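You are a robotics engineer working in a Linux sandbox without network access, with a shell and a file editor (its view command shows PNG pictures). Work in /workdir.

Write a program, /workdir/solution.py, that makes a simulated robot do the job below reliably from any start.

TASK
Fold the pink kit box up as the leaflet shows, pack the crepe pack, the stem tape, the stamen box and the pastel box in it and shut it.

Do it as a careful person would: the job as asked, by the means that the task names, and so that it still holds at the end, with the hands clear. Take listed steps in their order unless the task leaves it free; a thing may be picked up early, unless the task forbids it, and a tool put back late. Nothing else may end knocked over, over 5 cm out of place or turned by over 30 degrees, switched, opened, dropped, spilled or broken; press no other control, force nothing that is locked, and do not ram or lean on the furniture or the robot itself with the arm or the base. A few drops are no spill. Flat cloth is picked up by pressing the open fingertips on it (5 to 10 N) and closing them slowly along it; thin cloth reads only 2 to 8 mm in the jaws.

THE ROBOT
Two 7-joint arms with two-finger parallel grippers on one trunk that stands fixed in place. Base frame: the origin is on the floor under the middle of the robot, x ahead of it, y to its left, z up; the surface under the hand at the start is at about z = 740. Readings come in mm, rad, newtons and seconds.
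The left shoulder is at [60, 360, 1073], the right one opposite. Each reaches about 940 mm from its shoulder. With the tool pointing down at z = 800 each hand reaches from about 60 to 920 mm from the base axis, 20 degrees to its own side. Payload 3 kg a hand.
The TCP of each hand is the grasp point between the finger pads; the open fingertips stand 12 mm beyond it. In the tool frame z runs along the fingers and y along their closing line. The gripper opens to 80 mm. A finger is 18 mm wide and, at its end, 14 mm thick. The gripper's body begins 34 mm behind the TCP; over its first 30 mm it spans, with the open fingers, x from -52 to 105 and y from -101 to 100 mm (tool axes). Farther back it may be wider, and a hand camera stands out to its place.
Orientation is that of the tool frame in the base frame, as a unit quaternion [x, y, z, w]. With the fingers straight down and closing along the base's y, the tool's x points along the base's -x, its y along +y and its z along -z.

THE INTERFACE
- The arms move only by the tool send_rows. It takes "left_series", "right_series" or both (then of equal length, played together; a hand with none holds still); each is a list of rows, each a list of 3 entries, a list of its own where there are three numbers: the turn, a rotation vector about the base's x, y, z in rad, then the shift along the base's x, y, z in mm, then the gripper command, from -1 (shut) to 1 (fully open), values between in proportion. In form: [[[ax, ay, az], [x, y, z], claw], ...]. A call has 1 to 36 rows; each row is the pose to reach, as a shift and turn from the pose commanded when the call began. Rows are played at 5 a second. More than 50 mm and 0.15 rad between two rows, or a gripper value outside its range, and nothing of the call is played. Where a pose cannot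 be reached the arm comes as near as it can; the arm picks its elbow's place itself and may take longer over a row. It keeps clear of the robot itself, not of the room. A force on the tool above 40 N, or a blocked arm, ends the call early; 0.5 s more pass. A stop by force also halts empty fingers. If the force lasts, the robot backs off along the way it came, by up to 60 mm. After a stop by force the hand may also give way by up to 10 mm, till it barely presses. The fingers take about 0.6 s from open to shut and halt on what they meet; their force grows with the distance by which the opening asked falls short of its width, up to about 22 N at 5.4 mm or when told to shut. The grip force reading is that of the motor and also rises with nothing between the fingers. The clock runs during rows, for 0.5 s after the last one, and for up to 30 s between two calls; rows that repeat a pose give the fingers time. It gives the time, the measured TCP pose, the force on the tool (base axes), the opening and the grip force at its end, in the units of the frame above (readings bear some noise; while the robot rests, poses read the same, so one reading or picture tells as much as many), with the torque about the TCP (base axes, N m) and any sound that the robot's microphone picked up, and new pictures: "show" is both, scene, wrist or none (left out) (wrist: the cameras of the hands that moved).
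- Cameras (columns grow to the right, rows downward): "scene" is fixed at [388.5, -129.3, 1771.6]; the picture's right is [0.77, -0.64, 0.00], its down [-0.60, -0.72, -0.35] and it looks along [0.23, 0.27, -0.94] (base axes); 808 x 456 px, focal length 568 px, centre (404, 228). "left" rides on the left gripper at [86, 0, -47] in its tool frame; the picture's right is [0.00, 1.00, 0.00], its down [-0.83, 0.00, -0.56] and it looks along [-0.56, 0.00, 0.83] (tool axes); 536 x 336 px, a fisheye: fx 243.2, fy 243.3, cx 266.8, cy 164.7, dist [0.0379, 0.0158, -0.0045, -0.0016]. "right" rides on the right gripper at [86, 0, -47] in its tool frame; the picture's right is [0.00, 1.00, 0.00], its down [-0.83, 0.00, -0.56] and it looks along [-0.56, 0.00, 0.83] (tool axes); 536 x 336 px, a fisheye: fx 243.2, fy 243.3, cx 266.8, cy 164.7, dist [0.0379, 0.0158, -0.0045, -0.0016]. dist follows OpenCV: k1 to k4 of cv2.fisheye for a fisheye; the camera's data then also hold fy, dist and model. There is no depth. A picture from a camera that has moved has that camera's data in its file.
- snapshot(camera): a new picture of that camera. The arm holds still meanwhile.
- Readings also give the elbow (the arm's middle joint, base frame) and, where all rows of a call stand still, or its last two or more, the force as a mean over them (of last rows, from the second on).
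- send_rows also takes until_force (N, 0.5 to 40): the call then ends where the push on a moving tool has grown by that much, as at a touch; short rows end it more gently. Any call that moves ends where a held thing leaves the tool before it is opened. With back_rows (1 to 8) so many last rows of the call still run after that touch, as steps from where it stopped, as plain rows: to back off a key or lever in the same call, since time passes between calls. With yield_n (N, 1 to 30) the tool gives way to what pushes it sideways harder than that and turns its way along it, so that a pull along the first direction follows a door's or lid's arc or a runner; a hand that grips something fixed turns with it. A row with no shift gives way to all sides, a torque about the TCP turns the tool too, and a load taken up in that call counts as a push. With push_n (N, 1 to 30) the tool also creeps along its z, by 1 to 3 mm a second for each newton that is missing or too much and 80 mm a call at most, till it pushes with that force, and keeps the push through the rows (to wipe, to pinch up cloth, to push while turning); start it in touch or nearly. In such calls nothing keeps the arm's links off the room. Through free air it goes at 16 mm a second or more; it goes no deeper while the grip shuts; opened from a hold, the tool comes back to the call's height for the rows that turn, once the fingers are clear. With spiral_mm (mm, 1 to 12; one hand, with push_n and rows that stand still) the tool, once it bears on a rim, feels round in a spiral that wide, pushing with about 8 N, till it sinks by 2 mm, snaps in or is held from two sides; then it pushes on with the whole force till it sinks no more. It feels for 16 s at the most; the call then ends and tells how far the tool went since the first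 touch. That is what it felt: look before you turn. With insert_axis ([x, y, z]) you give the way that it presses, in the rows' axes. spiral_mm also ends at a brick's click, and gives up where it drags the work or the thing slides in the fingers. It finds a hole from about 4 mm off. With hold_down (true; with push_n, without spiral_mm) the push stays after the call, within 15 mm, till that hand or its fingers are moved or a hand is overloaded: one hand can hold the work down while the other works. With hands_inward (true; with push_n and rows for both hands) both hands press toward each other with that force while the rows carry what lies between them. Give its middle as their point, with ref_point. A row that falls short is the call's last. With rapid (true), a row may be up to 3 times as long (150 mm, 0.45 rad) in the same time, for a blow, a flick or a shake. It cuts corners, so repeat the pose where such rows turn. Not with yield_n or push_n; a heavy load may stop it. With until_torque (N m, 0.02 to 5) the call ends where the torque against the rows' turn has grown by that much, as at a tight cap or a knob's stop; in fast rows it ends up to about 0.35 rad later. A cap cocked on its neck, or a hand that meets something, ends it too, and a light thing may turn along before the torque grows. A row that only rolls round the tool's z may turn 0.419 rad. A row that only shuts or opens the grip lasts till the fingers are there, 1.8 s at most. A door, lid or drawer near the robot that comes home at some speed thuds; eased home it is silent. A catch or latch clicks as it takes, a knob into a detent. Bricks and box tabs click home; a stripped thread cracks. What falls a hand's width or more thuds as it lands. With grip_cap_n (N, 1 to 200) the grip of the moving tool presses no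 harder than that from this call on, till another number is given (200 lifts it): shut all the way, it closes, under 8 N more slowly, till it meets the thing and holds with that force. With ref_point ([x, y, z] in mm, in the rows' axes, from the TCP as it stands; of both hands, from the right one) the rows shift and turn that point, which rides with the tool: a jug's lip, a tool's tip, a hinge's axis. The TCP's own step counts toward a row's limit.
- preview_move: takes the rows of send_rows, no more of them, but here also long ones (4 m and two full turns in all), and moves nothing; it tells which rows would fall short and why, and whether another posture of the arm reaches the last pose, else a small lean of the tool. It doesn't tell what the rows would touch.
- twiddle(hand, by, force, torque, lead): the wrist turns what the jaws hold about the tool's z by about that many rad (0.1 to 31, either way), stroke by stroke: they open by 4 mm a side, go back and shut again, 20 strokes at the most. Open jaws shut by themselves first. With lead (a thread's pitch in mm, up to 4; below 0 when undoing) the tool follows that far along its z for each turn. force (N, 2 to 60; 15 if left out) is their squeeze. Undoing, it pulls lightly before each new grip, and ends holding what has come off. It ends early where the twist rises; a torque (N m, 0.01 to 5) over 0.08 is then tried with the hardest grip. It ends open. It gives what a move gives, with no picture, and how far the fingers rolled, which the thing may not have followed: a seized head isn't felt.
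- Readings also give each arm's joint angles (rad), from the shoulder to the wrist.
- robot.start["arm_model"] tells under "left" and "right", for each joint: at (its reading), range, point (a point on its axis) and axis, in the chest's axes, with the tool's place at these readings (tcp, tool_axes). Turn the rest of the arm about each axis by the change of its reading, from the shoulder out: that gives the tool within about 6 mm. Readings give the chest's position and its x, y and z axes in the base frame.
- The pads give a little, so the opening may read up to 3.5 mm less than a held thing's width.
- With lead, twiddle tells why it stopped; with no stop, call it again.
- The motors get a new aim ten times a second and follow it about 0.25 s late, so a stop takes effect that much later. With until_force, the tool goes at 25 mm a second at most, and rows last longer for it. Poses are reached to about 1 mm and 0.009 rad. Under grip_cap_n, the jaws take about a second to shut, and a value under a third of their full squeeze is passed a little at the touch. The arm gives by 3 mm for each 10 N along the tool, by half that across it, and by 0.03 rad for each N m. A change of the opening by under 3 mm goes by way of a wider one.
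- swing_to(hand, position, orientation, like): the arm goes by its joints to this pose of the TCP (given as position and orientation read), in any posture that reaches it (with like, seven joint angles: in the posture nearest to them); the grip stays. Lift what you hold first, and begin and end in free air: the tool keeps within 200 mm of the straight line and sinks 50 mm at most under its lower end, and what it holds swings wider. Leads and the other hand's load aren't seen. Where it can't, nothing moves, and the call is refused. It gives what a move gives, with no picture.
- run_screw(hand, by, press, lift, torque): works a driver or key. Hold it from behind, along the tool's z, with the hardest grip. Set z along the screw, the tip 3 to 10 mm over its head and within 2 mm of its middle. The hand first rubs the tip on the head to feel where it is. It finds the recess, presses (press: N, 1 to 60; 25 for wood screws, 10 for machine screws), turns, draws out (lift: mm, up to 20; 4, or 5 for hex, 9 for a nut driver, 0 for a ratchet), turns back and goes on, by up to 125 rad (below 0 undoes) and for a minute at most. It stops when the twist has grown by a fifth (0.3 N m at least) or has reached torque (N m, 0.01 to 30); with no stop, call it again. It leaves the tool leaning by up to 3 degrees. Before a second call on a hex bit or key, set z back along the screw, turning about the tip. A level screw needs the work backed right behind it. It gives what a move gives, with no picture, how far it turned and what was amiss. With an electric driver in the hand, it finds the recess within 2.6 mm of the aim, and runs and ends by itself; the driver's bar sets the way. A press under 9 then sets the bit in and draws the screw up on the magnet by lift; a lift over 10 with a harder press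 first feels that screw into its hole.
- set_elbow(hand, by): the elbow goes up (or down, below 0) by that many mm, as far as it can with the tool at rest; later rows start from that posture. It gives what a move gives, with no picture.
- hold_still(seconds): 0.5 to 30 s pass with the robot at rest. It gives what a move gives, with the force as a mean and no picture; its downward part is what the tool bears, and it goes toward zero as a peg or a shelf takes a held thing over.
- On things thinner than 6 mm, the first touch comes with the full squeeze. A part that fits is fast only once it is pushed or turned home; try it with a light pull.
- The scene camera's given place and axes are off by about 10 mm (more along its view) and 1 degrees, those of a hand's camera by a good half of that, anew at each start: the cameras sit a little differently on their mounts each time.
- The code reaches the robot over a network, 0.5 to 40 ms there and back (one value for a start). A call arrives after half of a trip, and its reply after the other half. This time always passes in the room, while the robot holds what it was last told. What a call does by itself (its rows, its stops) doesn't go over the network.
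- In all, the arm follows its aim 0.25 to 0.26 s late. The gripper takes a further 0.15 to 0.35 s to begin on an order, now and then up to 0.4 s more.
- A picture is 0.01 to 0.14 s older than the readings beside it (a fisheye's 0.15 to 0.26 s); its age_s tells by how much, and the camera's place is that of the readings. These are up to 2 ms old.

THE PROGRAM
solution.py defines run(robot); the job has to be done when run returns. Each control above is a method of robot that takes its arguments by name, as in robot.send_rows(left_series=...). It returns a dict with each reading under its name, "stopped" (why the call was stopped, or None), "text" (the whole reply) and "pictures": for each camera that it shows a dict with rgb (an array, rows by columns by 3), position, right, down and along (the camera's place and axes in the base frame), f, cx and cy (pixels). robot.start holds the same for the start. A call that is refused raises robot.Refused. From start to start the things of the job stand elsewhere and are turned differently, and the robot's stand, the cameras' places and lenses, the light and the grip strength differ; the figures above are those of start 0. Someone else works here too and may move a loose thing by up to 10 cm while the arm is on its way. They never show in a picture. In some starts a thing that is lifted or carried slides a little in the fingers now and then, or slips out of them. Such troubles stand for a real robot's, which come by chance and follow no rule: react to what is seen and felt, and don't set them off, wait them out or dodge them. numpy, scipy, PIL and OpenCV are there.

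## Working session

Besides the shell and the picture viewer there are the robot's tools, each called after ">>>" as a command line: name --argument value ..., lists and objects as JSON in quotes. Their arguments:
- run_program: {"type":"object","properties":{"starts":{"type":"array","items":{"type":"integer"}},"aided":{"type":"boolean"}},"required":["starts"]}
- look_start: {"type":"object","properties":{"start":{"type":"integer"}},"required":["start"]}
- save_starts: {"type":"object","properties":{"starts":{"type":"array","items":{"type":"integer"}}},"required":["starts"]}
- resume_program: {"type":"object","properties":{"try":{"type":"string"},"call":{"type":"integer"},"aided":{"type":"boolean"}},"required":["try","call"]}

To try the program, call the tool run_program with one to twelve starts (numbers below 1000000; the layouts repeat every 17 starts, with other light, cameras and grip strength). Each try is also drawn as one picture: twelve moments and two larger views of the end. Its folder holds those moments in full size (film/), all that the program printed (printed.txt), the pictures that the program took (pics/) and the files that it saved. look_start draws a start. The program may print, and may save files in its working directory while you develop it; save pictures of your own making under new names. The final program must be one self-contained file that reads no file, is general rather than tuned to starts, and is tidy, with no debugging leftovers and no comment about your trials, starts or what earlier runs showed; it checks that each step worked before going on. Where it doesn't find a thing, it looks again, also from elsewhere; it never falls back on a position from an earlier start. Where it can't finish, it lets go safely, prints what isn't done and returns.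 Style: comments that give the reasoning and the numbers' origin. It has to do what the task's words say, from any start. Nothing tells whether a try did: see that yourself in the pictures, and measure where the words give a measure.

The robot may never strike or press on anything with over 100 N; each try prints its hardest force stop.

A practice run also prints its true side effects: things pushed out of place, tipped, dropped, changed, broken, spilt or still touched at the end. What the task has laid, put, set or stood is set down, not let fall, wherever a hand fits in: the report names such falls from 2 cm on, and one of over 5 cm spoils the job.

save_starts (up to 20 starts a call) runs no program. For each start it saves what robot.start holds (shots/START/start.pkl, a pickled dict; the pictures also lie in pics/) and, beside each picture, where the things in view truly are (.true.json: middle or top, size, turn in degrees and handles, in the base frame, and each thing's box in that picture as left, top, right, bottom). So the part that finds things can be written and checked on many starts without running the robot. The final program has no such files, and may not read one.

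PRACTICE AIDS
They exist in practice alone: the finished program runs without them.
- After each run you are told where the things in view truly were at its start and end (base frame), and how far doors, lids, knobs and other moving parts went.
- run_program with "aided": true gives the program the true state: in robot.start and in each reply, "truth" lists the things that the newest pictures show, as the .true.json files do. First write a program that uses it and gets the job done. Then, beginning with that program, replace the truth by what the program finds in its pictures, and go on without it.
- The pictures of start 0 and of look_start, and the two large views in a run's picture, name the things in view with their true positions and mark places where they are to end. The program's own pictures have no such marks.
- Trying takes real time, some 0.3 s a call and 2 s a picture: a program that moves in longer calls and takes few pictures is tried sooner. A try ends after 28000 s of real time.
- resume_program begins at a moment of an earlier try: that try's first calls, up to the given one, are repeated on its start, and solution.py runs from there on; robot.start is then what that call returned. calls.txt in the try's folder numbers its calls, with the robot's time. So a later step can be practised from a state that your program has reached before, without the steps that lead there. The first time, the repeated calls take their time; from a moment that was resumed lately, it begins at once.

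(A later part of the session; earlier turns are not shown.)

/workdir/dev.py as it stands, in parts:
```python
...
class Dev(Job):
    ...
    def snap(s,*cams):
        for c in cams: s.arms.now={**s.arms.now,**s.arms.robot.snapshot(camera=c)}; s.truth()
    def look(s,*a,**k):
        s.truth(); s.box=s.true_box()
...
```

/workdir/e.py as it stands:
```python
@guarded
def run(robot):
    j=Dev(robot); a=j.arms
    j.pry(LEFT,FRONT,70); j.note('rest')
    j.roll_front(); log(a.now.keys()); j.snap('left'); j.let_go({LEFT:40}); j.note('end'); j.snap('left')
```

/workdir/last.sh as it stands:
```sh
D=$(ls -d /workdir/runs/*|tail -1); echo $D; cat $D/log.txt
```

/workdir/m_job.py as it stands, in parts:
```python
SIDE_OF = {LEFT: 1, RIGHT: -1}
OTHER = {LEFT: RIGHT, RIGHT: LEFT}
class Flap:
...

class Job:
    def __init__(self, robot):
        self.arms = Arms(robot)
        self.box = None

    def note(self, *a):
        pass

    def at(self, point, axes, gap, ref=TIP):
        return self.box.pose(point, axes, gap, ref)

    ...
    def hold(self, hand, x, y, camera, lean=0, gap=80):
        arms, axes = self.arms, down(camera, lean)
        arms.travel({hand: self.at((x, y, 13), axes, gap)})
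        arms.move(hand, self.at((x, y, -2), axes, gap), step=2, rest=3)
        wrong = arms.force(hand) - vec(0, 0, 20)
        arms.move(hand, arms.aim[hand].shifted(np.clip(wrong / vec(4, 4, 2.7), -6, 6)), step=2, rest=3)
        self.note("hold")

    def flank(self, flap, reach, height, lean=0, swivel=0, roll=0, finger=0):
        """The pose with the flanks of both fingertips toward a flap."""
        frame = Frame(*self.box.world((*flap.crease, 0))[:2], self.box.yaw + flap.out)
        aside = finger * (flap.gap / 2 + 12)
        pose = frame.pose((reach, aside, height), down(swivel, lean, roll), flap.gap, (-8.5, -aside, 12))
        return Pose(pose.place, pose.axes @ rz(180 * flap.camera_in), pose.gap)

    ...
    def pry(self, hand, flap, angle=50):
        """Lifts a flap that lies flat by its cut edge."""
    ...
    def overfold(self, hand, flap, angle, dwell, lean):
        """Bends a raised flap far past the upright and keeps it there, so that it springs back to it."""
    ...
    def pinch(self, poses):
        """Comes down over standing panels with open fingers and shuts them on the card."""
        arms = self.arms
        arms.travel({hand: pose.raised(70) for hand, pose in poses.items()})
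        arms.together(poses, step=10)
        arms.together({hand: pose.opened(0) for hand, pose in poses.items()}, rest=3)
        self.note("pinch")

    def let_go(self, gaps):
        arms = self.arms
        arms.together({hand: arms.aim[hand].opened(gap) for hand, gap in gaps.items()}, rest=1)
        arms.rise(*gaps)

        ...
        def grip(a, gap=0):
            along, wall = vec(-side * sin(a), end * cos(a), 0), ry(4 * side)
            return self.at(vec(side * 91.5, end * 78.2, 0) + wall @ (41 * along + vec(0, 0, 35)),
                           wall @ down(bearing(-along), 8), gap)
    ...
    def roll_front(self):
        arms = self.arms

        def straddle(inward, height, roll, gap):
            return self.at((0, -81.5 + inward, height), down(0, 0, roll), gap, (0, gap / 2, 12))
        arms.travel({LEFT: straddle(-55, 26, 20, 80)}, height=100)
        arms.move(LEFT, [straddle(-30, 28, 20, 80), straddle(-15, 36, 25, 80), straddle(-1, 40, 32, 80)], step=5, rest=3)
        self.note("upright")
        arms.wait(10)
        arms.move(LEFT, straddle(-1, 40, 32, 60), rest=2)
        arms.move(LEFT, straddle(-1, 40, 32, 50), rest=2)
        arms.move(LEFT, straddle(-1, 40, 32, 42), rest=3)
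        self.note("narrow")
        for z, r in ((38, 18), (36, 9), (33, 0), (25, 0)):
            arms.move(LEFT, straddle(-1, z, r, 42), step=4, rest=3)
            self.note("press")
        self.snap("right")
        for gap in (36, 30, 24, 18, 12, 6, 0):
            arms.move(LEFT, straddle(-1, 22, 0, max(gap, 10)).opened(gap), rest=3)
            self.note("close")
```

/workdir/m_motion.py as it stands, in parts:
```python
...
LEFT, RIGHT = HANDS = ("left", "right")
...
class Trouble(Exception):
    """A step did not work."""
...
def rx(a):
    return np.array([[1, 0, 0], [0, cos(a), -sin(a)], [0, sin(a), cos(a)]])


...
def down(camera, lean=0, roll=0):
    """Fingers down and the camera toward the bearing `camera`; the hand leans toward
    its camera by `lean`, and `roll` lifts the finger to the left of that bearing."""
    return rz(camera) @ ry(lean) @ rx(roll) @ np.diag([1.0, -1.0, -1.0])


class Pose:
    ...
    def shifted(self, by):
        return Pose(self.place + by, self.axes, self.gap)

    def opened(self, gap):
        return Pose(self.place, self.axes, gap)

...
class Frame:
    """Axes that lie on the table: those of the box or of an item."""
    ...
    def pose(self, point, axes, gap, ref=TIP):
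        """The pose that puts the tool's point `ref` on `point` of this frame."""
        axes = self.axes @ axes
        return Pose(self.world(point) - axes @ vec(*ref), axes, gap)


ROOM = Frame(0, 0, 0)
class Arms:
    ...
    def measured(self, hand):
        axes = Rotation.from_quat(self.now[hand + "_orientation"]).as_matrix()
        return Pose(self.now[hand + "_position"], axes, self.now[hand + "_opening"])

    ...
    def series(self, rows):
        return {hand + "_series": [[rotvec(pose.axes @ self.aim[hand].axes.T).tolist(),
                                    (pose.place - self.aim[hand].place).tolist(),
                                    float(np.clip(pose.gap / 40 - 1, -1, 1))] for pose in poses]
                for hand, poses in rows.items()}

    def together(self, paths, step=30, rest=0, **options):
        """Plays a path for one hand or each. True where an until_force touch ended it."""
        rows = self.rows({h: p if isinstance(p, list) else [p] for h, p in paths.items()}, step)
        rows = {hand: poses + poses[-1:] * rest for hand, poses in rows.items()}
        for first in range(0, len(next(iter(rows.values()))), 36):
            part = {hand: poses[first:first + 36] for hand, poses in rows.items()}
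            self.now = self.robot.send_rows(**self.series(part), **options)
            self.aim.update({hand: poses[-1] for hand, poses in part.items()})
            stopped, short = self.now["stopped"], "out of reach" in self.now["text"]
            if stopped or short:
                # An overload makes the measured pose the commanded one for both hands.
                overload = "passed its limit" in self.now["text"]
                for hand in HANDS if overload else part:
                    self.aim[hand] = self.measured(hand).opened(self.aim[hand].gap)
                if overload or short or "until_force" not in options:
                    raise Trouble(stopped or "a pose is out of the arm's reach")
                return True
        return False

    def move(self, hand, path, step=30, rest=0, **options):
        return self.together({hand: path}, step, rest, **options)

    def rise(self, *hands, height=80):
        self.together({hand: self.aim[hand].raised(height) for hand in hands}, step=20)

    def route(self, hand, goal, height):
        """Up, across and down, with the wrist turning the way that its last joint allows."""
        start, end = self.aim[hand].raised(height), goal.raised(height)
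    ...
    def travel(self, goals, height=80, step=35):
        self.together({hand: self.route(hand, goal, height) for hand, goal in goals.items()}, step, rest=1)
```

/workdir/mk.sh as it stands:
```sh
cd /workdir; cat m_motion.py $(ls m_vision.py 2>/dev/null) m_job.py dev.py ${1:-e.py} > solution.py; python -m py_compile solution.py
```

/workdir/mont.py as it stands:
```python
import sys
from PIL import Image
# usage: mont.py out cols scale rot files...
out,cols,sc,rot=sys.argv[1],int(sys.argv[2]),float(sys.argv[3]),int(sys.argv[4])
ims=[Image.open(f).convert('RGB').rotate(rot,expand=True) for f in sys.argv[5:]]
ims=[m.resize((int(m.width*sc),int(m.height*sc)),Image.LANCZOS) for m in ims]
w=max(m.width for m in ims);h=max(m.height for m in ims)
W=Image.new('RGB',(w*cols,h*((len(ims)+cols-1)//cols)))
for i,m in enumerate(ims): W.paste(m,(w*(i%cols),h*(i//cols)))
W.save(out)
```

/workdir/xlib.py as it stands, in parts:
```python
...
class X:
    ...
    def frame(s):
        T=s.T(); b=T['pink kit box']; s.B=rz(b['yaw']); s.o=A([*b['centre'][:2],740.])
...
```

```bash
cd /workdir; sh last.sh
```

```text
/workdir/runs/021_start2
push L [-0.4,-144.7,0.3] F [-1.2,-8.1,3.8] g50 523 247 741 96 0 | fw=1 iw=4 lbe=87 lfe=88 rbe=83 rfe=87 rs=86 wt=102
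up L [0.7,-143.9,4.9] F [1.8,-7.6,0.0] g50 522 247 744 96 2 | bw=2 fw=2 wt=101
top L [-0.4,-108.5,42.7] F [-0.8,-3.6,0.8] g50 522 247 742 96 0 | fw=70 ls=85 wt=90 bw=0
rest L [-1.6,-150.6,45.0] F [-0.7,0.2,0.0] g50 522 247 741 96 0 | fw=33
upright L [-1.3,-50.6,61.1] F [-0.2,-5.5,0.9] g80 522 247 747 96 4 | bw=4 fw=81 iw=3 lfe=95 rfe=92 wt=83
narrow L [-0.6,-65.9,51.5] F [-0.3,-2.6,0.2] g42 522 247 746 96 3 | bw=3 fw=85 iw=5 lbe=86 lfe=91 ls=88 rfe=91 rs=88 wt=87
press L [-1.0,-62.8,44.3] F [0.4,-1.9,0.4] g42 522 247 742 96 1 | fw=90 lfe=96 ls=90 rfe=96 rs=90 wt=93 bw=0
press L [-1.6,-61.9,40.0] F [-0.0,-2.1,2.7] g42 522 247 741 96 0 | fw=91 iw=9 lfe=94 ls=91 rfe=94 rs=91 wt=97
press L [-1.6,-61.7,35.0] F [-0.9,-1.4,5.8] g42 522 247 741 96 0 | iw=18 lfe=93 rfe=93 wt=99
press L [-1.2,-61.8,27.2] F [0.5,-0.5,4.9] g42 522 247 741 96 0 | iw=28 lfe=92 rfe=92
TROUBLE L [-1.0,-66.7,24.3] F [-0.1,-5.8,3.2] g36 524 248 742 96 0 | fw=90 iw=38 wt=98
['stopped in row 4 (left hand): the held thing left the tool; the commanded pose is now the measured one'] [-0.6,0.7,0.8,2.2,-0.9,0.6,-0.6] [1.2,0.8,-0.2,1.7,-0.2,0.5,1.2]
step, rest, **options)
           ~~~~~~~~~~~~~^^^^^^^^^^^^^^^^^^^^^^^^^^^^^^^^^^^^^
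  File "solution.py", line 362, in t
    try: return tg(paths,*a,**k)
                ~~^^^^^^^^^^^^^^
  File "solution.py", line 157, in together
    raise Trouble(stopped or "a pose is out of the arm's reach")
<run_path>.Trouble: stopped in row 4 (left hand): the held thing left the tool; the commanded pose is now the measured one
```

```bash
cd /workdir; python - <<'EOF'
s=open('m_motion.py').read()
a=s.index('    def together');b=s.index('    def move(')
s=s[:a]+'''    def together(self, paths, step=30, rest=0, **options):
        """Plays a path for one hand or for each. True where an until_force touch ended it."""
        rows = self.rows({h: p if isinstance(p, list) else [p] for h, p in paths.items()}, step)
        rows = {hand: poses + poses[-1:] * rest for hand, poses in rows.items()}
        while any(rows.values()):
            part = {hand: poses[:36] for hand, poses in rows.items()}
            self.now = self.robot.send_rows(**self.series(part), **options)
            self.aim.update({hand: poses[-1] for hand, poses in part.items()})
            stopped, short = self.now["stopped"] or "", "out of reach" in self.now["text"]
            overload = "passed its limit" in stopped or "blocked" in stopped
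            played = 36
            if stopped or short:
                # The measured pose is now the commanded one; after an overload, for both hands.
                for hand in HANDS if overload else part:
                    self.aim[hand] = self.measured(hand).opened(self.aim[hand].gap)
                if overload or short:
                    raise Trouble(stopped or "a pose is out of the arm's reach")
                if "left the tool" not in stopped:
                    return True
                # Card that yields between the fingers also gives this stop, so the path goes
                # on; whoever carries an item checks the opening afterwards.
                row = re.search(r"row (\\d+)", stopped)
                played = int(row.group(1)) if row else 36
            rows = {hand: poses[played:] for hand, poses in rows.items()}
        return False

'''+s[b:]
s="import re\n\n"+s
open('m_motion.py','w').write(s)
EOF
sh mk.sh
```

```text
(no output)
```

>>> resume_program --try "020_start2" --call 132 --aided true

```text
start 2: the program ran to its end; ended at 419 s after 29 calls; force stops 0; side effects: kit box back is still touched; picture: runs/022_start2/film.png
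truly, at the start (base frame, mm): pink kit box middle [605.0, 191.0, 741.0], turned 32.0 degrees; crepe pack middle [509.0, -184.0, 748.0], turned 84.0 degrees; pink kit box inside top [605.0, 192.0, 743.0], turned 32.0 degrees; stem tape middle [750.0, -182.0, 748.0], turned 102.0 degrees; stamen box middle [574.0, -74.0, 748.0], turned 16.0 degrees; pastel box middle [734.0, -47.0, 748.0], turned 77.0 degrees; pink kit box left back ear middle [450.0, 218.0, 741.0], turned to 0.0 degrees (shut 90.0, open 0.0); pink kit box left side middle [506.0, 128.0, 741.0], turned to 0.0 degrees (shut 90.0, open 0.0); pink kit box back wall middle [548.0, 281.0, 741.0], turned to -0.0 degrees (shut 90.0, open 0.0); pink kit box left lid wing middle [402.0, 313.0, 741.0], turned to 0.0 degrees (shut 90.0, open 0.0); pink kit box lid middle [494.0, 368.0, 741.0], turned to 0.0 degrees (shut 90.0, open 0.0); pink kit box left front ear middle [564.0, 37.0, 741.0], turned to -0.0 degrees (shut 90.0, open 0.0); pink kit box front wall middle [663.0, 100.0, 741.0], turned to -0.0 degrees (shut 90.0, open 0.0); pink kit box right back ear middle [647.0, 344.0, 741.0], turned to 0.0 degrees (shut 90.0, open 0.0); pink kit box right side middle [704.0, 253.0, 741.0], turned to 0.0 degrees (shut 90.0, open 0.0); pink kit box wall top middle [678.0, 76.0, 741.0], turned to -0.0 degrees (shut 90.0, open 0.0)
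truly, at the end (base frame, mm): pink kit box middle [528.0, 249.0, 741.0], turned 96.0 degrees; crepe pack middle [509.0, -184.0, 748.0], turned 84.0 degrees; pink kit box inside top [527.0, 249.0, 743.0], turned 96.0 degrees; stem tape middle [750.0, -182.0, 748.0], turned 102.0 degrees; stamen box middle [574.0, -74.0, 748.0], turned 16.0 degrees; pastel box middle [734.0, -47.0, 748.0], turned 77.0 degrees; pink kit box back wall middle [422.0, 237.0, 741.0], turned to -0.0 degrees (shut 90.0, open 0.0); pink kit box inner wall middle [612.0, 258.0, 794.0], turned to 30.9 degrees (shut 90.0, open 0.0); pink kit box wall top middle [638.0, 261.0, 784.0], turned to 80.9 degrees (shut 90.0, open 0.0); pink kit box front wall middle [625.0, 259.0, 762.0], turned to 52.1 degrees (shut 90.0, open 0.0); pink kit box right back ear middle [440.0, 304.0, 769.0], turned to 82.8 degrees (shut 90.0, open 0.0); pink kit box left back ear middle [456.0, 177.0, 768.0], turned to 86.3 degrees (shut 90.0, open 0.0); pink kit box lid middle [320.0, 227.0, 741.0], turned to 0.0 degrees (shut 90.0, open 0.0); pink kit box left front ear middle [614.0, 194.0, 768.0], turned to 87.7 degrees (shut 90.0, open 0.0); pink kit box right front ear middle [601.0, 321.0, 769.0], turned to 87.1 degrees (shut 90.0, open 0.0); pink kit box left side middle [538.0, 157.0, 767.0], turned to 87.4 degrees (shut 90.0, open 0.0)
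truly, parts that move: pink kit box left back ear turns from 90 (shut) to 0 (open) degrees: 0 at the start, 0 to 86.6 on the way, 86.3 at the end; pink kit box left side turns from 90 (shut) to 0 (open) degrees: 0 at the start, 0 to 91.4 on the way, 87.4 at the end; pink kit box back wall turns from 90 (shut) to 0 (open) degrees: -0 at the start, -0 to 2.2 on the way, -0 at the end; pink kit box left lid wing turns from 90 (shut) to 0 (open) degrees: 0 at the start, 0 to 0.2 on the way, 0.2 at the end; pink kit box lid turns from 90 (shut) to 0 (open) degrees: 0 at the start, 0 to 0.3 on the way, 0 at the end; pink kit box left front ear turns from 90 (shut) to 0 (open) degrees: -0 at the start, -0 to 97.9 on the way, 87.7 at the end; pink kit box front wall turns from 90 (shut) to 0 (open) degrees: -0 at the start, -0 to 90.5 on the way, 52.1 at the end; pink kit box right back ear turns from 90 (shut) to 0 (open) degrees: 0 at the start, 0 to 83 on the way, 82.8 at the end
```

```bash
cd /workdir; sh last.sh
```

```text
/workdir/runs/022_start2
push L [-0.2,-145.2,0.4] F [0.5,-7.1,3.9] g50 523 247 741 96 0 | fw=1 iw=4 lbe=87 lfe=88 rbe=83 rfe=87 wt=102
push L [-0.0,-144.8,0.4] F [1.1,-10.1,3.1] g50 522 247 741 96 0 |
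up L [1.6,-143.7,5.4] F [1.0,-11.6,1.1] g50 522 247 744 96 2 | bw=2 fw=4
top L [-0.4,-108.2,42.2] F [0.7,-3.2,0.6] g50 521 247 742 96 0 | fw=70 wt=90 bw=0
rest L [-1.0,-150.7,44.6] F [-0.3,-0.1,-0.2] g50 521 247 741 96 0 | fw=33
upright L [-0.9,-50.2,61.2] F [-0.8,-4.8,0.8] g80 521 247 745 96 2 | bw=2 fw=84 iw=3 lfe=97 ls=85 rfe=94 rs=86 wt=81
narrow L [-0.0,-66.0,51.6] F [-0.3,-2.8,0.1] g42 522 247 744 96 2 | fw=86 iw=4 lfe=92 ls=88 rfe=92 rs=88 wt=84
press L [-1.1,-63.1,45.2] F [-0.5,-2.3,0.3] g42 522 247 742 96 0 | fw=89 lfe=95 ls=90 rfe=95 rs=90 wt=91 bw=0
press L [-1.2,-62.4,40.7] F [-1.0,-1.1,2.7] g42 522 247 741 96 0 | fw=90 iw=10 lfe=94 ls=91 rfe=94 rs=91 wt=97
press L [-0.1,-62.0,34.8] F [-0.7,-0.5,5.4] g42 522 247 741 96 0 | iw=20 lfe=93 rfe=93 wt=99
press L [-1.0,-61.8,26.1] F [0.9,0.8,4.0] g42 522 247 741 96 0 | iw=30 lfe=92 rfe=92
close L [-0.6,-64.2,22.6] F [-0.6,0.5,3.8] g37 522 248 741 96 0 | iw=38 rfe=91
close L [0.3,-70.8,22.6] F [-0.9,-3.5,1.7] g31 525 249 742 96 0 | iw=46 lbe=86 lfe=91
close L [-0.2,-69.8,22.0] F [0.1,-1.6,0.5] g25 521 248 741 96 0 | iw=54 lfe=90 rfe=90
close L [1.1,-74.5,22.1] F [0.3,-0.3,1.9] g22 524 249 741 96 0 | iw=59 wt=98
close L [0.9,-76.5,22.5] F [-0.6,0.4,0.9] g21 526 249 742 96 0 | iw=60
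close L [0.2,-77.7,22.4] F [0.3,0.9,2.3] g20 527 249 741 96 0 | iw=61
close L [0.2,-77.8,22.4] F [0.4,0.1,2.8] g20 527 249 741 96 0 | fw=89
dict_keys(['stopped', 'text', 'time', 'left_position', 'left_orientation', 'left_contact_force', 'left_mean force', 'left_wrist_torque', 'left_opening', 'left_finger_force', 'left_joint angles', 'left_elbow', 'right_position', 'right_orientation', 'right_contact_force', 'right_mean force', 'right_wrist_torque', 'right_opening', 'right_finger_force', 'right_joint angles', 'right_elbow', "left joints allow a turn about the tool's z of", 'chest position', 'chest axes', 'truth', 'pictures'])
end L [0.0,-77.9,80.8] F [0.3,-0.2,-0.2] g40 528 249 741 96 0 | fw=52 iw=31 lfe=88 ls=87 rfe=87 rs=87 wt=81
```

```bash
cd /workdir; python - <<'EOF'
s=open('m_job.py').read()
s=s[:s.index('        for z, r in ((38, 18)')]+'''        arms.move(LEFT, [straddle(-1, z, r, 42) for z, r in ((38, 18), (36, 9), (33, 0), (25, 0))], step=4, rest=1)
        self.note("press")
        for gap, z in ((36, 19), (30, 14), (24, 10.5), (18, 10.5), (0, 10.5)):
            arms.move(LEFT, straddle(-1, z, 0, max(gap, 20)).opened(gap), step=2, rest=3)
            self.note("close")
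        self.snap("left")
        for roll in (6, 0, 10, 0, 10, 0):
            gap = arms.now["left_opening"]
            arms.move(LEFT, straddle(-1, 10.5, roll, gap).opened(0), step=4, rest=3)
            self.note("rock", roll, arms.now["left_finger_force"])
'''
open('m_job.py','w').write(s)
EOF
sed -i 's/log(a.now.keys()); //' e.py; sh mk.sh
```

```text
(no output)
```

>>> resume_program --try "020_start2" --call 132 --aided true

```text
start 2: the program ran to its end; ended at 425 s after 30 calls; force stops 0; side effects: kit box back is still touched; picture: runs/023_start2/film.png
truly, at the start (base frame, mm): pink kit box middle [605.0, 191.0, 741.0], turned 32.0 degrees; crepe pack middle [509.0, -184.0, 748.0], turned 84.0 degrees; pink kit box inside top [605.0, 192.0, 743.0], turned 32.0 degrees; stem tape middle [750.0, -182.0, 748.0], turned 102.0 degrees; stamen box middle [574.0, -74.0, 748.0], turned 16.0 degrees; pastel box middle [734.0, -47.0, 748.0], turned 77.0 degrees; pink kit box left back ear middle [450.0, 218.0, 741.0], turned to 0.0 degrees (shut 90.0, open 0.0); pink kit box left side middle [506.0, 128.0, 741.0], turned to 0.0 degrees (shut 90.0, open 0.0); pink kit box back wall middle [548.0, 281.0, 741.0], turned to -0.0 degrees (shut 90.0, open 0.0); pink kit box left lid wing middle [402.0, 313.0, 741.0], turned to 0.0 degrees (shut 90.0, open 0.0); pink kit box lid middle [494.0, 368.0, 741.0], turned to 0.0 degrees (shut 90.0, open 0.0); pink kit box left front ear middle [564.0, 37.0, 741.0], turned to -0.0 degrees (shut 90.0, open 0.0); pink kit box front wall middle [663.0, 100.0, 741.0], turned to -0.0 degrees (shut 90.0, open 0.0); pink kit box right back ear middle [647.0, 344.0, 741.0], turned to 0.0 degrees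 (shut 90.0, open 0.0); pink kit box right side middle [704.0, 253.0, 741.0], turned to 0.0 degrees (shut 90.0, open 0.0); pink kit box wall top middle [678.0, 76.0, 741.0], turned to -0.0 degrees (shut 90.0, open 0.0)
truly, at the end (base frame, mm): pink kit box middle [524.0, 249.0, 741.0], turned 96.0 degrees; crepe pack middle [509.0, -184.0, 748.0], turned 84.0 degrees; pink kit box inside top [522.0, 249.0, 743.0], turned 96.0 degrees; stem tape middle [750.0, -182.0, 748.0], turned 102.0 degrees; stamen box middle [574.0, -74.0, 748.0], turned 16.0 degrees; pastel box middle [734.0, -47.0, 748.0], turned 77.0 degrees; pink kit box back wall middle [417.0, 237.0, 741.0], turned to -0.0 degrees (shut 90.0, open 0.0); pink kit box inner wall middle [607.0, 258.0, 793.0], turned to 34.9 degrees (shut 90.0, open 0.0); pink kit box wall top middle [634.0, 261.0, 784.0], turned to 78.1 degrees (shut 90.0, open 0.0); pink kit box front wall middle [620.0, 259.0, 762.0], turned to 52.2 degrees (shut 90.0, open 0.0); pink kit box left back ear middle [451.0, 176.0, 768.0], turned to 86.4 degrees (shut 90.0, open 0.0); pink kit box right back ear middle [435.0, 304.0, 768.0], turned to 82.9 degrees (shut 90.0, open 0.0); pink kit box left front ear middle [609.0, 194.0, 768.0], turned to 87.7 degrees (shut 90.0, open 0.0); pink kit box lid middle [316.0, 226.0, 741.0], turned to 0.0 degrees (shut 90.0, open 0.0); pink kit box right front ear middle [596.0, 321.0, 769.0], turned to 87.1 degrees (shut 90.0, open 0.0); pink kit box left side middle [534.0, 157.0, 767.0], turned to 87.2 degrees (shut 90.0, open 0.0)
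truly, parts that move: pink kit box left back ear turns from 90 (shut) to 0 (open) degrees: 0 at the start, 0 to 86.6 on the way, 86.4 at the end; pink kit box left side turns from 90 (shut) to 0 (open) degrees: 0 at the start, 0 to 91.5 on the way, 87.2 at the end; pink kit box back wall turns from 90 (shut) to 0 (open) degrees: -0 at the start, -1.3 to 1.9 on the way, -0 at the end; pink kit box left lid wing turns from 90 (shut) to 0 (open) degrees: 0 at the start, 0 to 0.2 on the way, 0.2 at the end; pink kit box lid turns from 90 (shut) to 0 (open) degrees: 0 at the start, 0 to 1 on the way, 0 at the end; pink kit box left front ear turns from 90 (shut) to 0 (open) degrees: -0 at the start, -0 to 98.6 on the way, 87.7 at the end; pink kit box front wall turns from 90 (shut) to 0 (open) degrees: -0 at the start, -0 to 90.5 on the way, 52.2 at the end; pink kit box right back ear turns from 90 (shut) to 0 (open) degrees: 0 at the start, 0 to 83 on the way, 82.9 at the end
```

```bash
cd /workdir; sh last.sh
```

```text
/workdir/runs/023_start2
push L [-0.3,-145.0,0.3] F [-0.8,-8.4,3.9] g50 522 247 741 96 0 | fw=1 iw=4 lbe=87 lfe=88 rbe=83 rfe=87 wt=101
up L [1.2,-143.8,4.7] F [2.1,-8.8,0.6] g50 522 247 744 96 2 | bw=2 fw=2 wt=100
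top L [-0.5,-108.3,42.6] F [-0.6,-3.2,1.0] g50 522 248 742 96 0 | fw=71 wt=89 bw=0
rest L [-2.1,-150.7,44.7] F [0.5,-0.4,0.0] g50 522 247 741 96 0 | fw=34
upright L [-0.9,-50.2,60.9] F [-0.9,-4.8,0.9] g80 522 248 744 96 2 | bw=2 fw=85 iw=3 lfe=98 ls=85 rfe=95 rs=86 wt=80
narrow L [-0.8,-65.9,51.5] F [-0.7,-2.9,0.4] g42 522 248 744 96 2 | fw=86 iw=4 lfe=92 ls=88 rfe=92 rs=88 wt=84
press L [-1.1,-61.9,25.9] F [-1.3,-0.5,4.6] g42 522 248 741 96 0 | fw=90 iw=30 lfe=93 ls=92 rfe=93 rs=92 wt=99 bw=0
close L [-1.2,-64.6,20.4] F [0.3,-0.5,4.7] g37 522 248 741 96 0 | iw=39 lfe=92 rfe=92
close L [-0.9,-68.9,16.5] F [-0.6,-0.8,3.5] g31 523 248 741 96 0 | iw=50 lbe=86 lfe=91 rfe=91
close L [-0.9,-70.1,13.7] F [0.6,3.4,8.6] g26 522 248 741 96 0 | iw=58 lfe=90 rfe=90
close L [-1.0,-71.7,13.5] F [-1.1,1.2,8.5] g24 523 248 741 96 0 | fw=89 iw=61 wt=98
close L [-0.9,-71.9,13.5] F [-1.0,1.0,8.2] g24 523 248 741 96 0 |
rock 6 20.4 L [-1.0,-72.2,14.6] F [-0.4,-1.7,4.4] g22 522 248 742 96 0 | iw=64 ls=91 rs=91 wt=96
rock 0 21.7 L [-0.5,-71.9,15.4] F [2.7,-2.3,10.4] g23 522 249 741 96 0 |
rock 10 23.6 L [-0.5,-71.8,15.7] F [0.6,-1.7,4.6] g21 522 249 742 96 0 | iw=65 wt=95
rock 0 24.0 L [-0.8,-72.3,16.6] F [2.3,0.2,12.9] g22 522 249 741 96 0 | iw=66
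rock 10 22.8 L [-0.7,-72.1,15.8] F [0.5,-0.1,9.4] g21 522 249 742 96 0 | bw=-1 iw=67 l=1 wt=94
rock 0 23.6 L [-0.8,-72.2,15.8] F [3.0,-0.4,15.4] g22 522 249 741 96 0 | iw=68 wt=93 bw=0 l=0
end L [-1.7,-72.1,79.9] F [-0.7,0.1,0.6] g41 524 249 741 96 0 | fw=52 iw=35 lfe=88 ls=87 rfe=87 rs=87 wt=78
```

```bash
cd /workdir; python - <<'EOF'
s=open('m_job.py').read()
s=s.replace("down(0, 0, roll), gap, (0, gap / 2, 12))","rx(roll) @ down(0, -8), gap, (0, gap / 2, 12))")
s=s[:s.index('        for gap, z in ((36, 19)')]+'''        for gap, z in ((36, 19), (30, 14), (26, 12)):
            arms.move(LEFT, straddle(-1, z, 0, gap), step=2, rest=3)
            self.note("close")
        arms.move(LEFT, straddle(-1, 12, 0, 24).opened(0), step=2, rest=3)
        self.note("close")
        for z, roll in ((13, 0), (15, 0), (15,-6),(13,6),(15,-6),(13,6),(15,-6),(13,6),(15,0)):
            gap = arms.now["left_opening"]
            arms.move(LEFT, straddle(-1, z, roll, gap).opened(0), step=4, rest=3)
            self.note("rock", z, roll, arms.now["left_finger_force"])
'''
open('m_job.py','w').write(s)
EOF
sed -i "s/j=Dev(robot);/j=Dev(robot); j.quiet=('push','up','top','rest','upright','narrow');/" e.py; sh mk.sh
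```

```text
(no output)
```

>>> resume_program --try "020_start2" --call 132 --aided true

```text
start 2: the program ran to its end; ended at 430 s after 32 calls; force stops 0; side effects: kit box back is still touched; picture: runs/024_start2/film.png
truly, at the start (base frame, mm): pink kit box middle [605.0, 191.0, 741.0], turned 32.0 degrees; crepe pack middle [509.0, -184.0, 748.0], turned 84.0 degrees; pink kit box inside top [605.0, 192.0, 743.0], turned 32.0 degrees; stem tape middle [750.0, -182.0, 748.0], turned 102.0 degrees; stamen box middle [574.0, -74.0, 748.0], turned 16.0 degrees; pastel box middle [734.0, -47.0, 748.0], turned 77.0 degrees; pink kit box left back ear middle [450.0, 218.0, 741.0], turned to 0.0 degrees (shut 90.0, open 0.0); pink kit box left side middle [506.0, 128.0, 741.0], turned to 0.0 degrees (shut 90.0, open 0.0); pink kit box back wall middle [548.0, 281.0, 741.0], turned to -0.0 degrees (shut 90.0, open 0.0); pink kit box left lid wing middle [402.0, 313.0, 741.0], turned to 0.0 degrees (shut 90.0, open 0.0); pink kit box lid middle [494.0, 368.0, 741.0], turned to 0.0 degrees (shut 90.0, open 0.0); pink kit box left front ear middle [564.0, 37.0, 741.0], turned to -0.0 degrees (shut 90.0, open 0.0); pink kit box front wall middle [663.0, 100.0, 741.0], turned to -0.0 degrees (shut 90.0, open 0.0); pink kit box right back ear middle [647.0, 344.0, 741.0], turned to 0.0 degrees (shut 90.0, open 0.0); pink kit box right side middle [704.0, 253.0, 741.0], turned to 0.0 degrees (shut 90.0, open 0.0); pink kit box wall top middle [678.0, 76.0, 741.0], turned to -0.0 degrees (shut 90.0, open 0.0)
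truly, at the end (base frame, mm): pink kit box middle [523.0, 248.0, 742.0], turned 96.0 degrees; crepe pack middle [509.0, -184.0, 748.0], turned 84.0 degrees; pink kit box inside top [521.0, 248.0, 743.0], turned 96.0 degrees; stem tape middle [750.0, -182.0, 748.0], turned 102.0 degrees; stamen box middle [574.0, -74.0, 748.0], turned 16.0 degrees; pastel box middle [734.0, -47.0, 748.0], turned 77.0 degrees; pink kit box back wall middle [416.0, 237.0, 741.0], turned to -0.0 degrees (shut 90.0, open 0.0); pink kit box wall top middle [601.0, 256.0, 793.0], turned to 84.4 degrees (shut 90.0, open 0.0); pink kit box inner wall middle [597.0, 256.0, 768.0], turned to 94.8 degrees (shut 90.0, open 0.0); pink kit box front wall middle [604.0, 257.0, 767.0], turned to 89.5 degrees (shut 90.0, open 0.0); pink kit box left back ear middle [450.0, 177.0, 768.0], turned to 85.9 degrees (shut 90.0, open 0.0); pink kit box right back ear middle [434.0, 303.0, 768.0], turned to 82.4 degrees (shut 90.0, open 0.0); pink kit box right front ear middle [594.0, 319.0, 768.0], turned to 89.6 degrees (shut 90.0, open 0.0); pink kit box lid middle [315.0, 226.0, 741.0], turned to 0.0 degrees (shut 90.0, open 0.0); pink kit box left side middle [532.0, 157.0, 767.0], turned to 88.9 degrees (shut 90.0, open 0.0); pink kit box right side middle [513.0, 340.0, 767.0], turned to 88.9 degrees (shut 90.0, open 0.0)
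truly, parts that move: pink kit box left back ear turns from 90 (shut) to 0 (open) degrees: 0 at the start, 0 to 86.6 on the way, 85.9 at the end; pink kit box left side turns from 90 (shut) to 0 (open) degrees: 0 at the start, 0 to 90.8 on the way, 88.9 at the end; pink kit box back wall turns from 90 (shut) to 0 (open) degrees: -0 at the start, -5.3 to 2.1 on the way, -0 at the end; pink kit box left lid wing turns from 90 (shut) to 0 (open) degrees: 0 at the start, 0 to 0.2 on the way, 0.2 at the end; pink kit box lid turns from 90 (shut) to 0 (open) degrees: 0 at the start, 0 to 3.3 on the way, 0 at the end; pink kit box left front ear turns from 90 (shut) to 0 (open) degrees: -0 at the start, -0 to 97.5 on the way, 89.6 at the end; pink kit box front wall turns from 90 (shut) to 0 (open) degrees: -0 at the start, -0 to 90.6 on the way, 89.5 at the end; pink kit box right back ear turns from 90 (shut) to 0 (open) degrees: 0 at the start, 0 to 83 on the way, 82.4 at the end
```

```bash
cd /workdir; sh last.sh
```

```text
/workdir/runs/024_start2
press L [-0.7,-62.0,27.0] F [-0.1,-0.3,4.7] g42 522 247 741 96 0 | fw=91 iw=30 lbe=87 lfe=93 ls=91 rbe=83 rfe=93 rs=91 wt=99
close L [-0.5,-64.6,20.2] F [-0.4,1.0,3.4] g36 522 247 741 96 0 | fw=90 iw=42 lfe=92 rfe=91
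close L [-0.5,-68.7,15.7] F [0.3,-0.5,2.9] g31 523 248 741 96 0 | iw=51 lbe=86 lfe=90 rfe=90
close L [0.1,-68.9,14.1] F [1.3,0.3,5.5] g41 528 249 741 96 0 | iw=43 wt=98
close L [0.0,-71.7,13.1] F [0.1,-0.1,3.4] g24 522 248 741 97 0 | fw=89 iw=63 wt=96
rock 13 0 24.1 L [0.0,-71.8,13.1] F [0.1,-0.4,2.9] g24 522 248 741 97 0 | iw=64
rock 15 0 24.2 L [0.4,-71.4,14.7] F [-0.2,-0.6,1.8] g24 522 248 742 97 1 | iw=65 wt=95
rock 15 -6 24.0 L [-0.1,-71.3,15.6] F [1.0,-1.8,5.7] g24 522 248 742 97 1 | fw=90 iw=72 ls=89 rs=89 wt=89
rock 13 6 24.1 L [0.3,-71.7,16.0] F [0.6,2.0,5.3] g11 516 248 743 96 1 | bw=-4 iw=107 ls=88 l=3 rbe=82 rs=88 wt=70
rock 15 -6 23.9 L [0.1,-77.3,15.1] F [0.4,1.1,4.2] g10 520 248 741 96 0 | iw=106 wt=74 bw=0 l=0
rock 13 6 24.0 L [-0.4,-78.5,14.7] F [0.6,2.3,2.8] g10 522 248 744 96 2 | bw=-5 l=3
rock 15 -6 24.2 L [0.0,-78.4,15.6] F [0.4,-1.0,2.8] g10 521 248 742 96 1 | iw=99 ls=89 rs=89 wt=82 bw=0 l=0 heard: click, click
rock 13 6 24.4 L [-0.9,-78.8,13.8] F [0.1,3.4,2.8] g10 523 248 744 96 2 | bw=-5 l=3
rock 15 0 24.2 L [-0.6,-79.0,14.7] F [0.0,-0.1,-0.5] g9 523 248 742 96 0 | iw=96 wt=84 bw=0 l=0
end L [0.4,-78.6,78.8] F [0.4,-0.6,-1.0] g40 523 248 742 96 0 | iw=95
```

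```bash
cd /workdir
tail -1 runs/024_start2/calls.txt; ls runs/024_start2/pics runs/024_start2/film; python mont.py v/a.png 2 1.3 0 runs/024_start2/pics/*left.png
```

```text
164 429.8 s snapshot
runs/024_start2/film:
00_355s.png
01_355s.png
02_375s.png
03_375s.png
04_375s.png
05_396s.png
06_396s.png
07_418s.png
08_418s.png
09_418s.png
10_430s.png
11_430s.png

runs/024_start2/pics:
174_left.json
174_left.png
206_left.json
206_left.png
209_left.json
209_left.png
```

View /workdir/runs/024_start2/film.png

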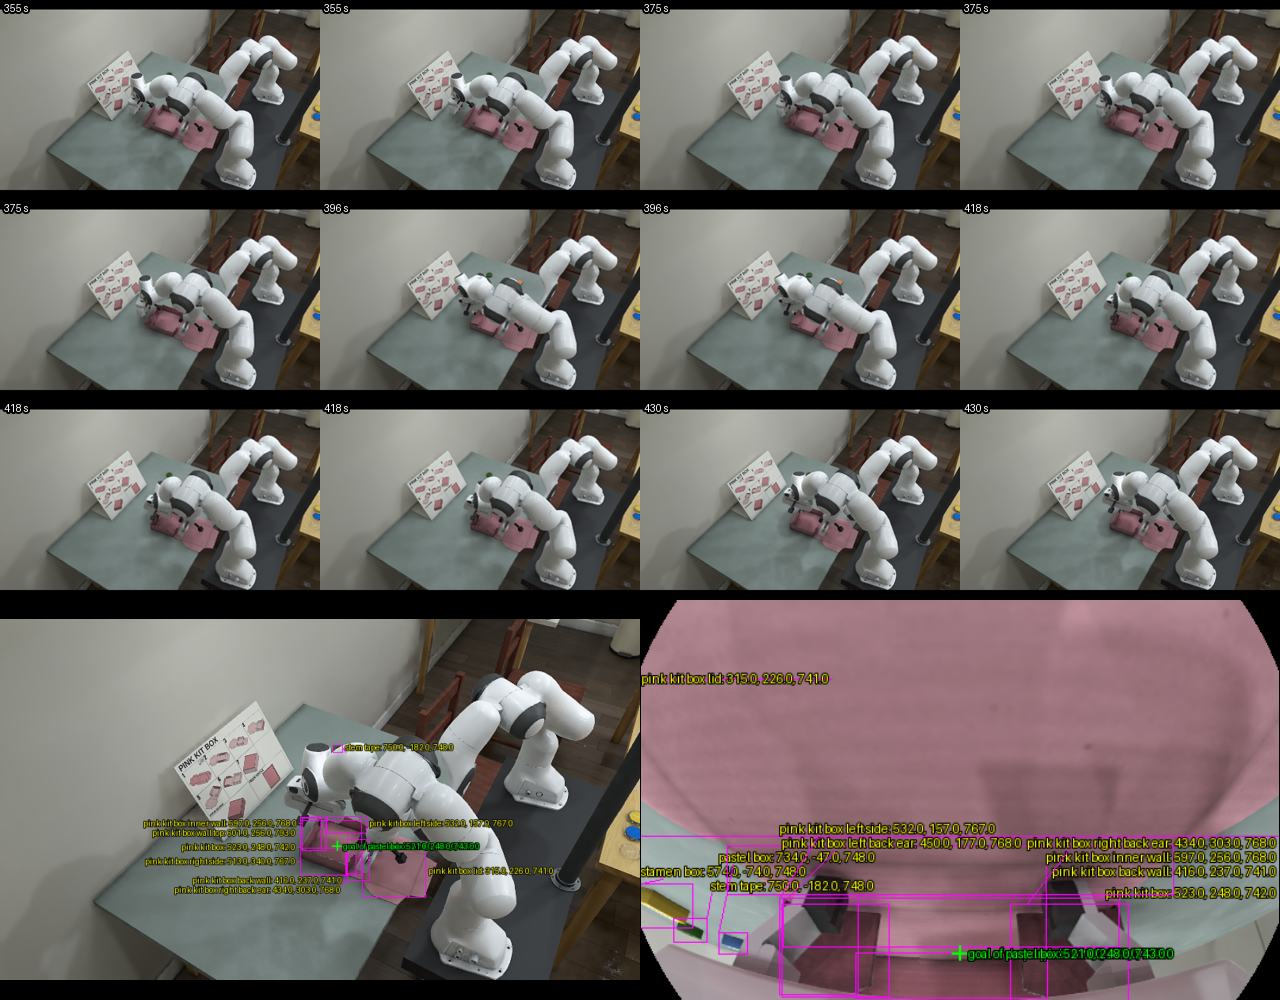

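```bash
cd /workdir; cat >> m_job.py <<'EOF'

    def carry_box(self, *stops):
        """The left hand takes the right wall and slides the box over the table."""
        arms = self.arms
        grips = [frame.pose((91.5, 10, 28), down(90), 40) for frame in (self.box, *stops)]
        self.pinch({LEFT: grips[0]})
        arms.move(LEFT, [grip.opened(0).shifted((0, 0, 1)) for grip in grips[1:]], step=8, rest=2)
        self.note("carried")
        self.let_go({LEFT: 40})
        self.box = stops[-1]
EOF
python - <<'EOF'
s=open('m_job.py').read()
s=s.replace('''

class Job:''','''WINGS = {LEFT: Flap((87, 225), 0, 43, 36), RIGHT: Flap((-87, 225), 180, 43, 36)}
TUCK = Flap((0, 286), 90, 43)


class Job:''')
open('m_job.py','w').write(s)
EOF
cat > e.py <<'EOF'
@guarded
def run(robot):
    j=Dev(robot); a=j.arms; j.quiet=('push','pinch')
    a.travel({RIGHT:ROOM.pose((420,0,90),down(270),60)})
    j.carry_box(Frame(640,200,95)); j.snap('left'); j.look()
    for h,s in SIDE_OF.items():
        a.travel({h:j.flank(WINGS[h],50,80),OTHER[h]:j.at((-52*s,220,80),down(90+90*s,5),80)}); j.snap('left','right'); j.look()
        j.hold(OTHER[h],-52*s,220,90+90*s,5)
        j.pry(h,WINGS[h]); j.overfold(h,WINGS[h],158,15,20)
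    a.rise(*HANDS)
    a.travel({RIGHT:ROOM.pose((420,-100,90),down(270),60)}); j.look()
    j.carry_box(Frame(540,230,55),Frame(470,170,10)); j.snap('left'); j.look()
    a.travel({LEFT:j.flank(TUCK,50,80),RIGHT:j.at((0,165,80),down(-90,10),80)}); j.snap('left','right'); j.look()
    j.hold(RIGHT,0,165,-90,10)
    j.pry(LEFT,TUCK); j.overfold(LEFT,TUCK,158,15,20); a.rise(*HANDS); j.snap('left','right','scene')
EOF
sh mk.sh
```

```text
(no output)
```

>>> resume_program --try "024_start2" --call 164 --aided true

```text
start 2: the program ran to its end; ended at 633 s after 70 calls; force stops 0; side effects: none; picture: runs/025_start2/film.png
truly, at the start (base frame, mm): pink kit box middle [605.0, 191.0, 741.0], turned 32.0 degrees; crepe pack middle [509.0, -184.0, 748.0], turned 84.0 degrees; pink kit box inside top [605.0, 192.0, 743.0], turned 32.0 degrees; stem tape middle [750.0, -182.0, 748.0], turned 102.0 degrees; stamen box middle [574.0, -74.0, 748.0], turned 16.0 degrees; pastel box middle [734.0, -47.0, 748.0], turned 77.0 degrees; pink kit box left back ear middle [450.0, 218.0, 741.0], turned to 0.0 degrees (shut 90.0, open 0.0); pink kit box left side middle [506.0, 128.0, 741.0], turned to 0.0 degrees (shut 90.0, open 0.0); pink kit box back wall middle [548.0, 281.0, 741.0], turned to -0.0 degrees (shut 90.0, open 0.0); pink kit box left lid wing middle [402.0, 313.0, 741.0], turned to 0.0 degrees (shut 90.0, open 0.0); pink kit box lid middle [494.0, 368.0, 741.0], turned to 0.0 degrees (shut 90.0, open 0.0); pink kit box left front ear middle [564.0, 37.0, 741.0], turned to -0.0 degrees (shut 90.0, open 0.0); pink kit box front wall middle [663.0, 100.0, 741.0], turned to -0.0 degrees (shut 90.0, open 0.0); pink kit box right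 back ear middle [647.0, 344.0, 741.0], turned to 0.0 degrees (shut 90.0, open 0.0); pink kit box right side middle [704.0, 253.0, 741.0], turned to 0.0 degrees (shut 90.0, open 0.0); pink kit box wall top middle [678.0, 76.0, 741.0], turned to -0.0 degrees (shut 90.0, open 0.0)
truly, at the end (base frame, mm): pink kit box middle [471.0, 169.0, 742.0], turned 10.0 degrees; crepe pack middle [509.0, -184.0, 748.0], turned 84.0 degrees; pink kit box inside top [471.0, 170.0, 743.0], turned 10.0 degrees; stem tape middle [750.0, -182.0, 748.0], turned 102.0 degrees; pastel box middle [734.0, -47.0, 748.0], turned 77.0 degrees; pink kit box lid flap middle [420.0, 449.0, 763.0], turned to 93.4 degrees (shut 90.0, open 0.0); pink kit box lid middle [434.0, 375.0, 741.0], turned to 0.0 degrees (shut 90.0, open 0.0); pink kit box back wall middle [452.0, 274.0, 742.0], turned to -0.0 degrees (shut 90.0, open 0.0); pink kit box left lid wing middle [348.0, 363.0, 761.0], turned to 91.8 degrees (shut 90.0, open 0.0); pink kit box right back ear middle [519.0, 261.0, 767.0], turned to 82.3 degrees (shut 90.0, open 0.0); pink kit box left back ear middle [394.0, 236.0, 768.0], turned to 85.8 degrees (shut 90.0, open 0.0); pink kit box right lid wing middle [518.0, 393.0, 761.0], turned to 93.2 degrees (shut 90.0, open 0.0); pink kit box left side middle [380.0, 152.0, 767.0], turned to 88.9 degrees (shut 90.0, open 0.0); pink kit box right side middle [561.0, 185.0, 767.0], turned to 89.7 degrees (shut 90.0, open 0.0); pink kit box wall top middle [485.0, 91.0, 793.0], turned to 84.8 degrees (shut 90.0, open 0.0); pink kit box inner wall middle [484.0, 95.0, 768.0], turned to 94.3 degrees (shut 90.0, open 0.0)
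truly, parts that move: pink kit box left back ear turns from 90 (shut) to 0 (open) degrees: 0 at the start, 0 to 86.6 on the way, 85.8 at the end; pink kit box left side turns from 90 (shut) to 0 (open) degrees: 0 at the start, 0 to 90.8 on the way, 88.9 at the end; pink kit box back wall turns from 90 (shut) to 0 (open) degrees: -0 at the start, -5.3 to 2.1 on the way, -0 at the end; pink kit box left lid wing turns from 90 (shut) to 0 (open) degrees: 0 at the start, 0 to 153.6 on the way, 91.8 at the end; pink kit box lid turns from 90 (shut) to 0 (open) degrees: 0 at the start, 0 to 3.3 on the way, 0 at the end; pink kit box left front ear turns from 90 (shut) to 0 (open) degrees: -0 at the start, -0 to 97.5 on the way, 89.6 at the end; pink kit box front wall turns from 90 (shut) to 0 (open) degrees: -0 at the start, -0 to 90.6 on the way, 89.5 at the end; pink kit box right back ear turns from 90 (shut) to 0 (open) degrees: 0 at the start, 0 to 83 on the way, 82.3 at the end
```

```bash
cd /workdir; sh last.sh
```

```text
/workdir/runs/025_start2
carried L [31.9,-102.2,29.6] F [0.4,-0.3,0.2] g3 639 200 742 95 0 | fw=90 iw=95 lbe=86 lfe=90 ls=89 rbe=82 rfe=90 rs=90 wt=84
hold R [-51.4,219.5,3.6] F [-2.6,-0.1,16.8] g80 639 201 742 95 0 |
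up L [139.4,225.7,5.2] F [8.0,0.8,-1.7] g37 640 200 742 95 0 | rlw=11
top L [124.6,224.9,27.8] F [11.2,2.1,5.6] g37 640 199 742 95 0 | llw=2 rlw=48
over L [64.3,224.9,13.8] F [2.1,0.3,2.4] g36 640 199 742 95 0 | rlw=156
free L [143.3,225.5,36.0] F [0.2,0.1,0.0] g36 640 200 742 95 0 | rlw=93
hold L [52.3,219.3,3.5] F [2.1,0.8,21.6] g80 639 199 742 95 0 | llw=1
up R [-139.3,223.2,3.9] F [-8.8,-2.1,2.6] g36 639 200 742 95 0 | llw=9
top R [-126.5,224.1,27.3] F [-13.9,0.4,5.4] g36 639 201 742 95 0 | llw=41
over R [-65.0,224.1,14.6] F [-0.7,0.2,3.7] g36 639 201 742 95 0 | llw=153
free R [-143.0,224.0,35.4] F [0.1,0.3,0.1] g35 639 201 742 95 0 | llw=92
carried L [2.0,81.4,29.0] F [-0.4,0.0,-0.1] g3 470 169 742 10 0 | iw=94 wt=85
hold R [1.1,165.7,4.7] F [-1.4,-1.1,15.6] g80 471 169 741 10 0 |
up L [-1.0,338.1,5.1] F [-0.4,8.7,-1.5] g50 471 169 742 10 0 | lf=10
top L [0.2,322.5,28.6] F [-0.1,7.1,3.8] g50 471 169 742 10 0 | lf=50
over L [0.4,263.4,14.2] F [-1.5,1.3,2.1] g50 471 169 742 10 0 | lf=156
free L [-0.1,342.1,35.8] F [-0.1,0.3,-0.2] g50 471 169 742 10 0 | lf=93
```

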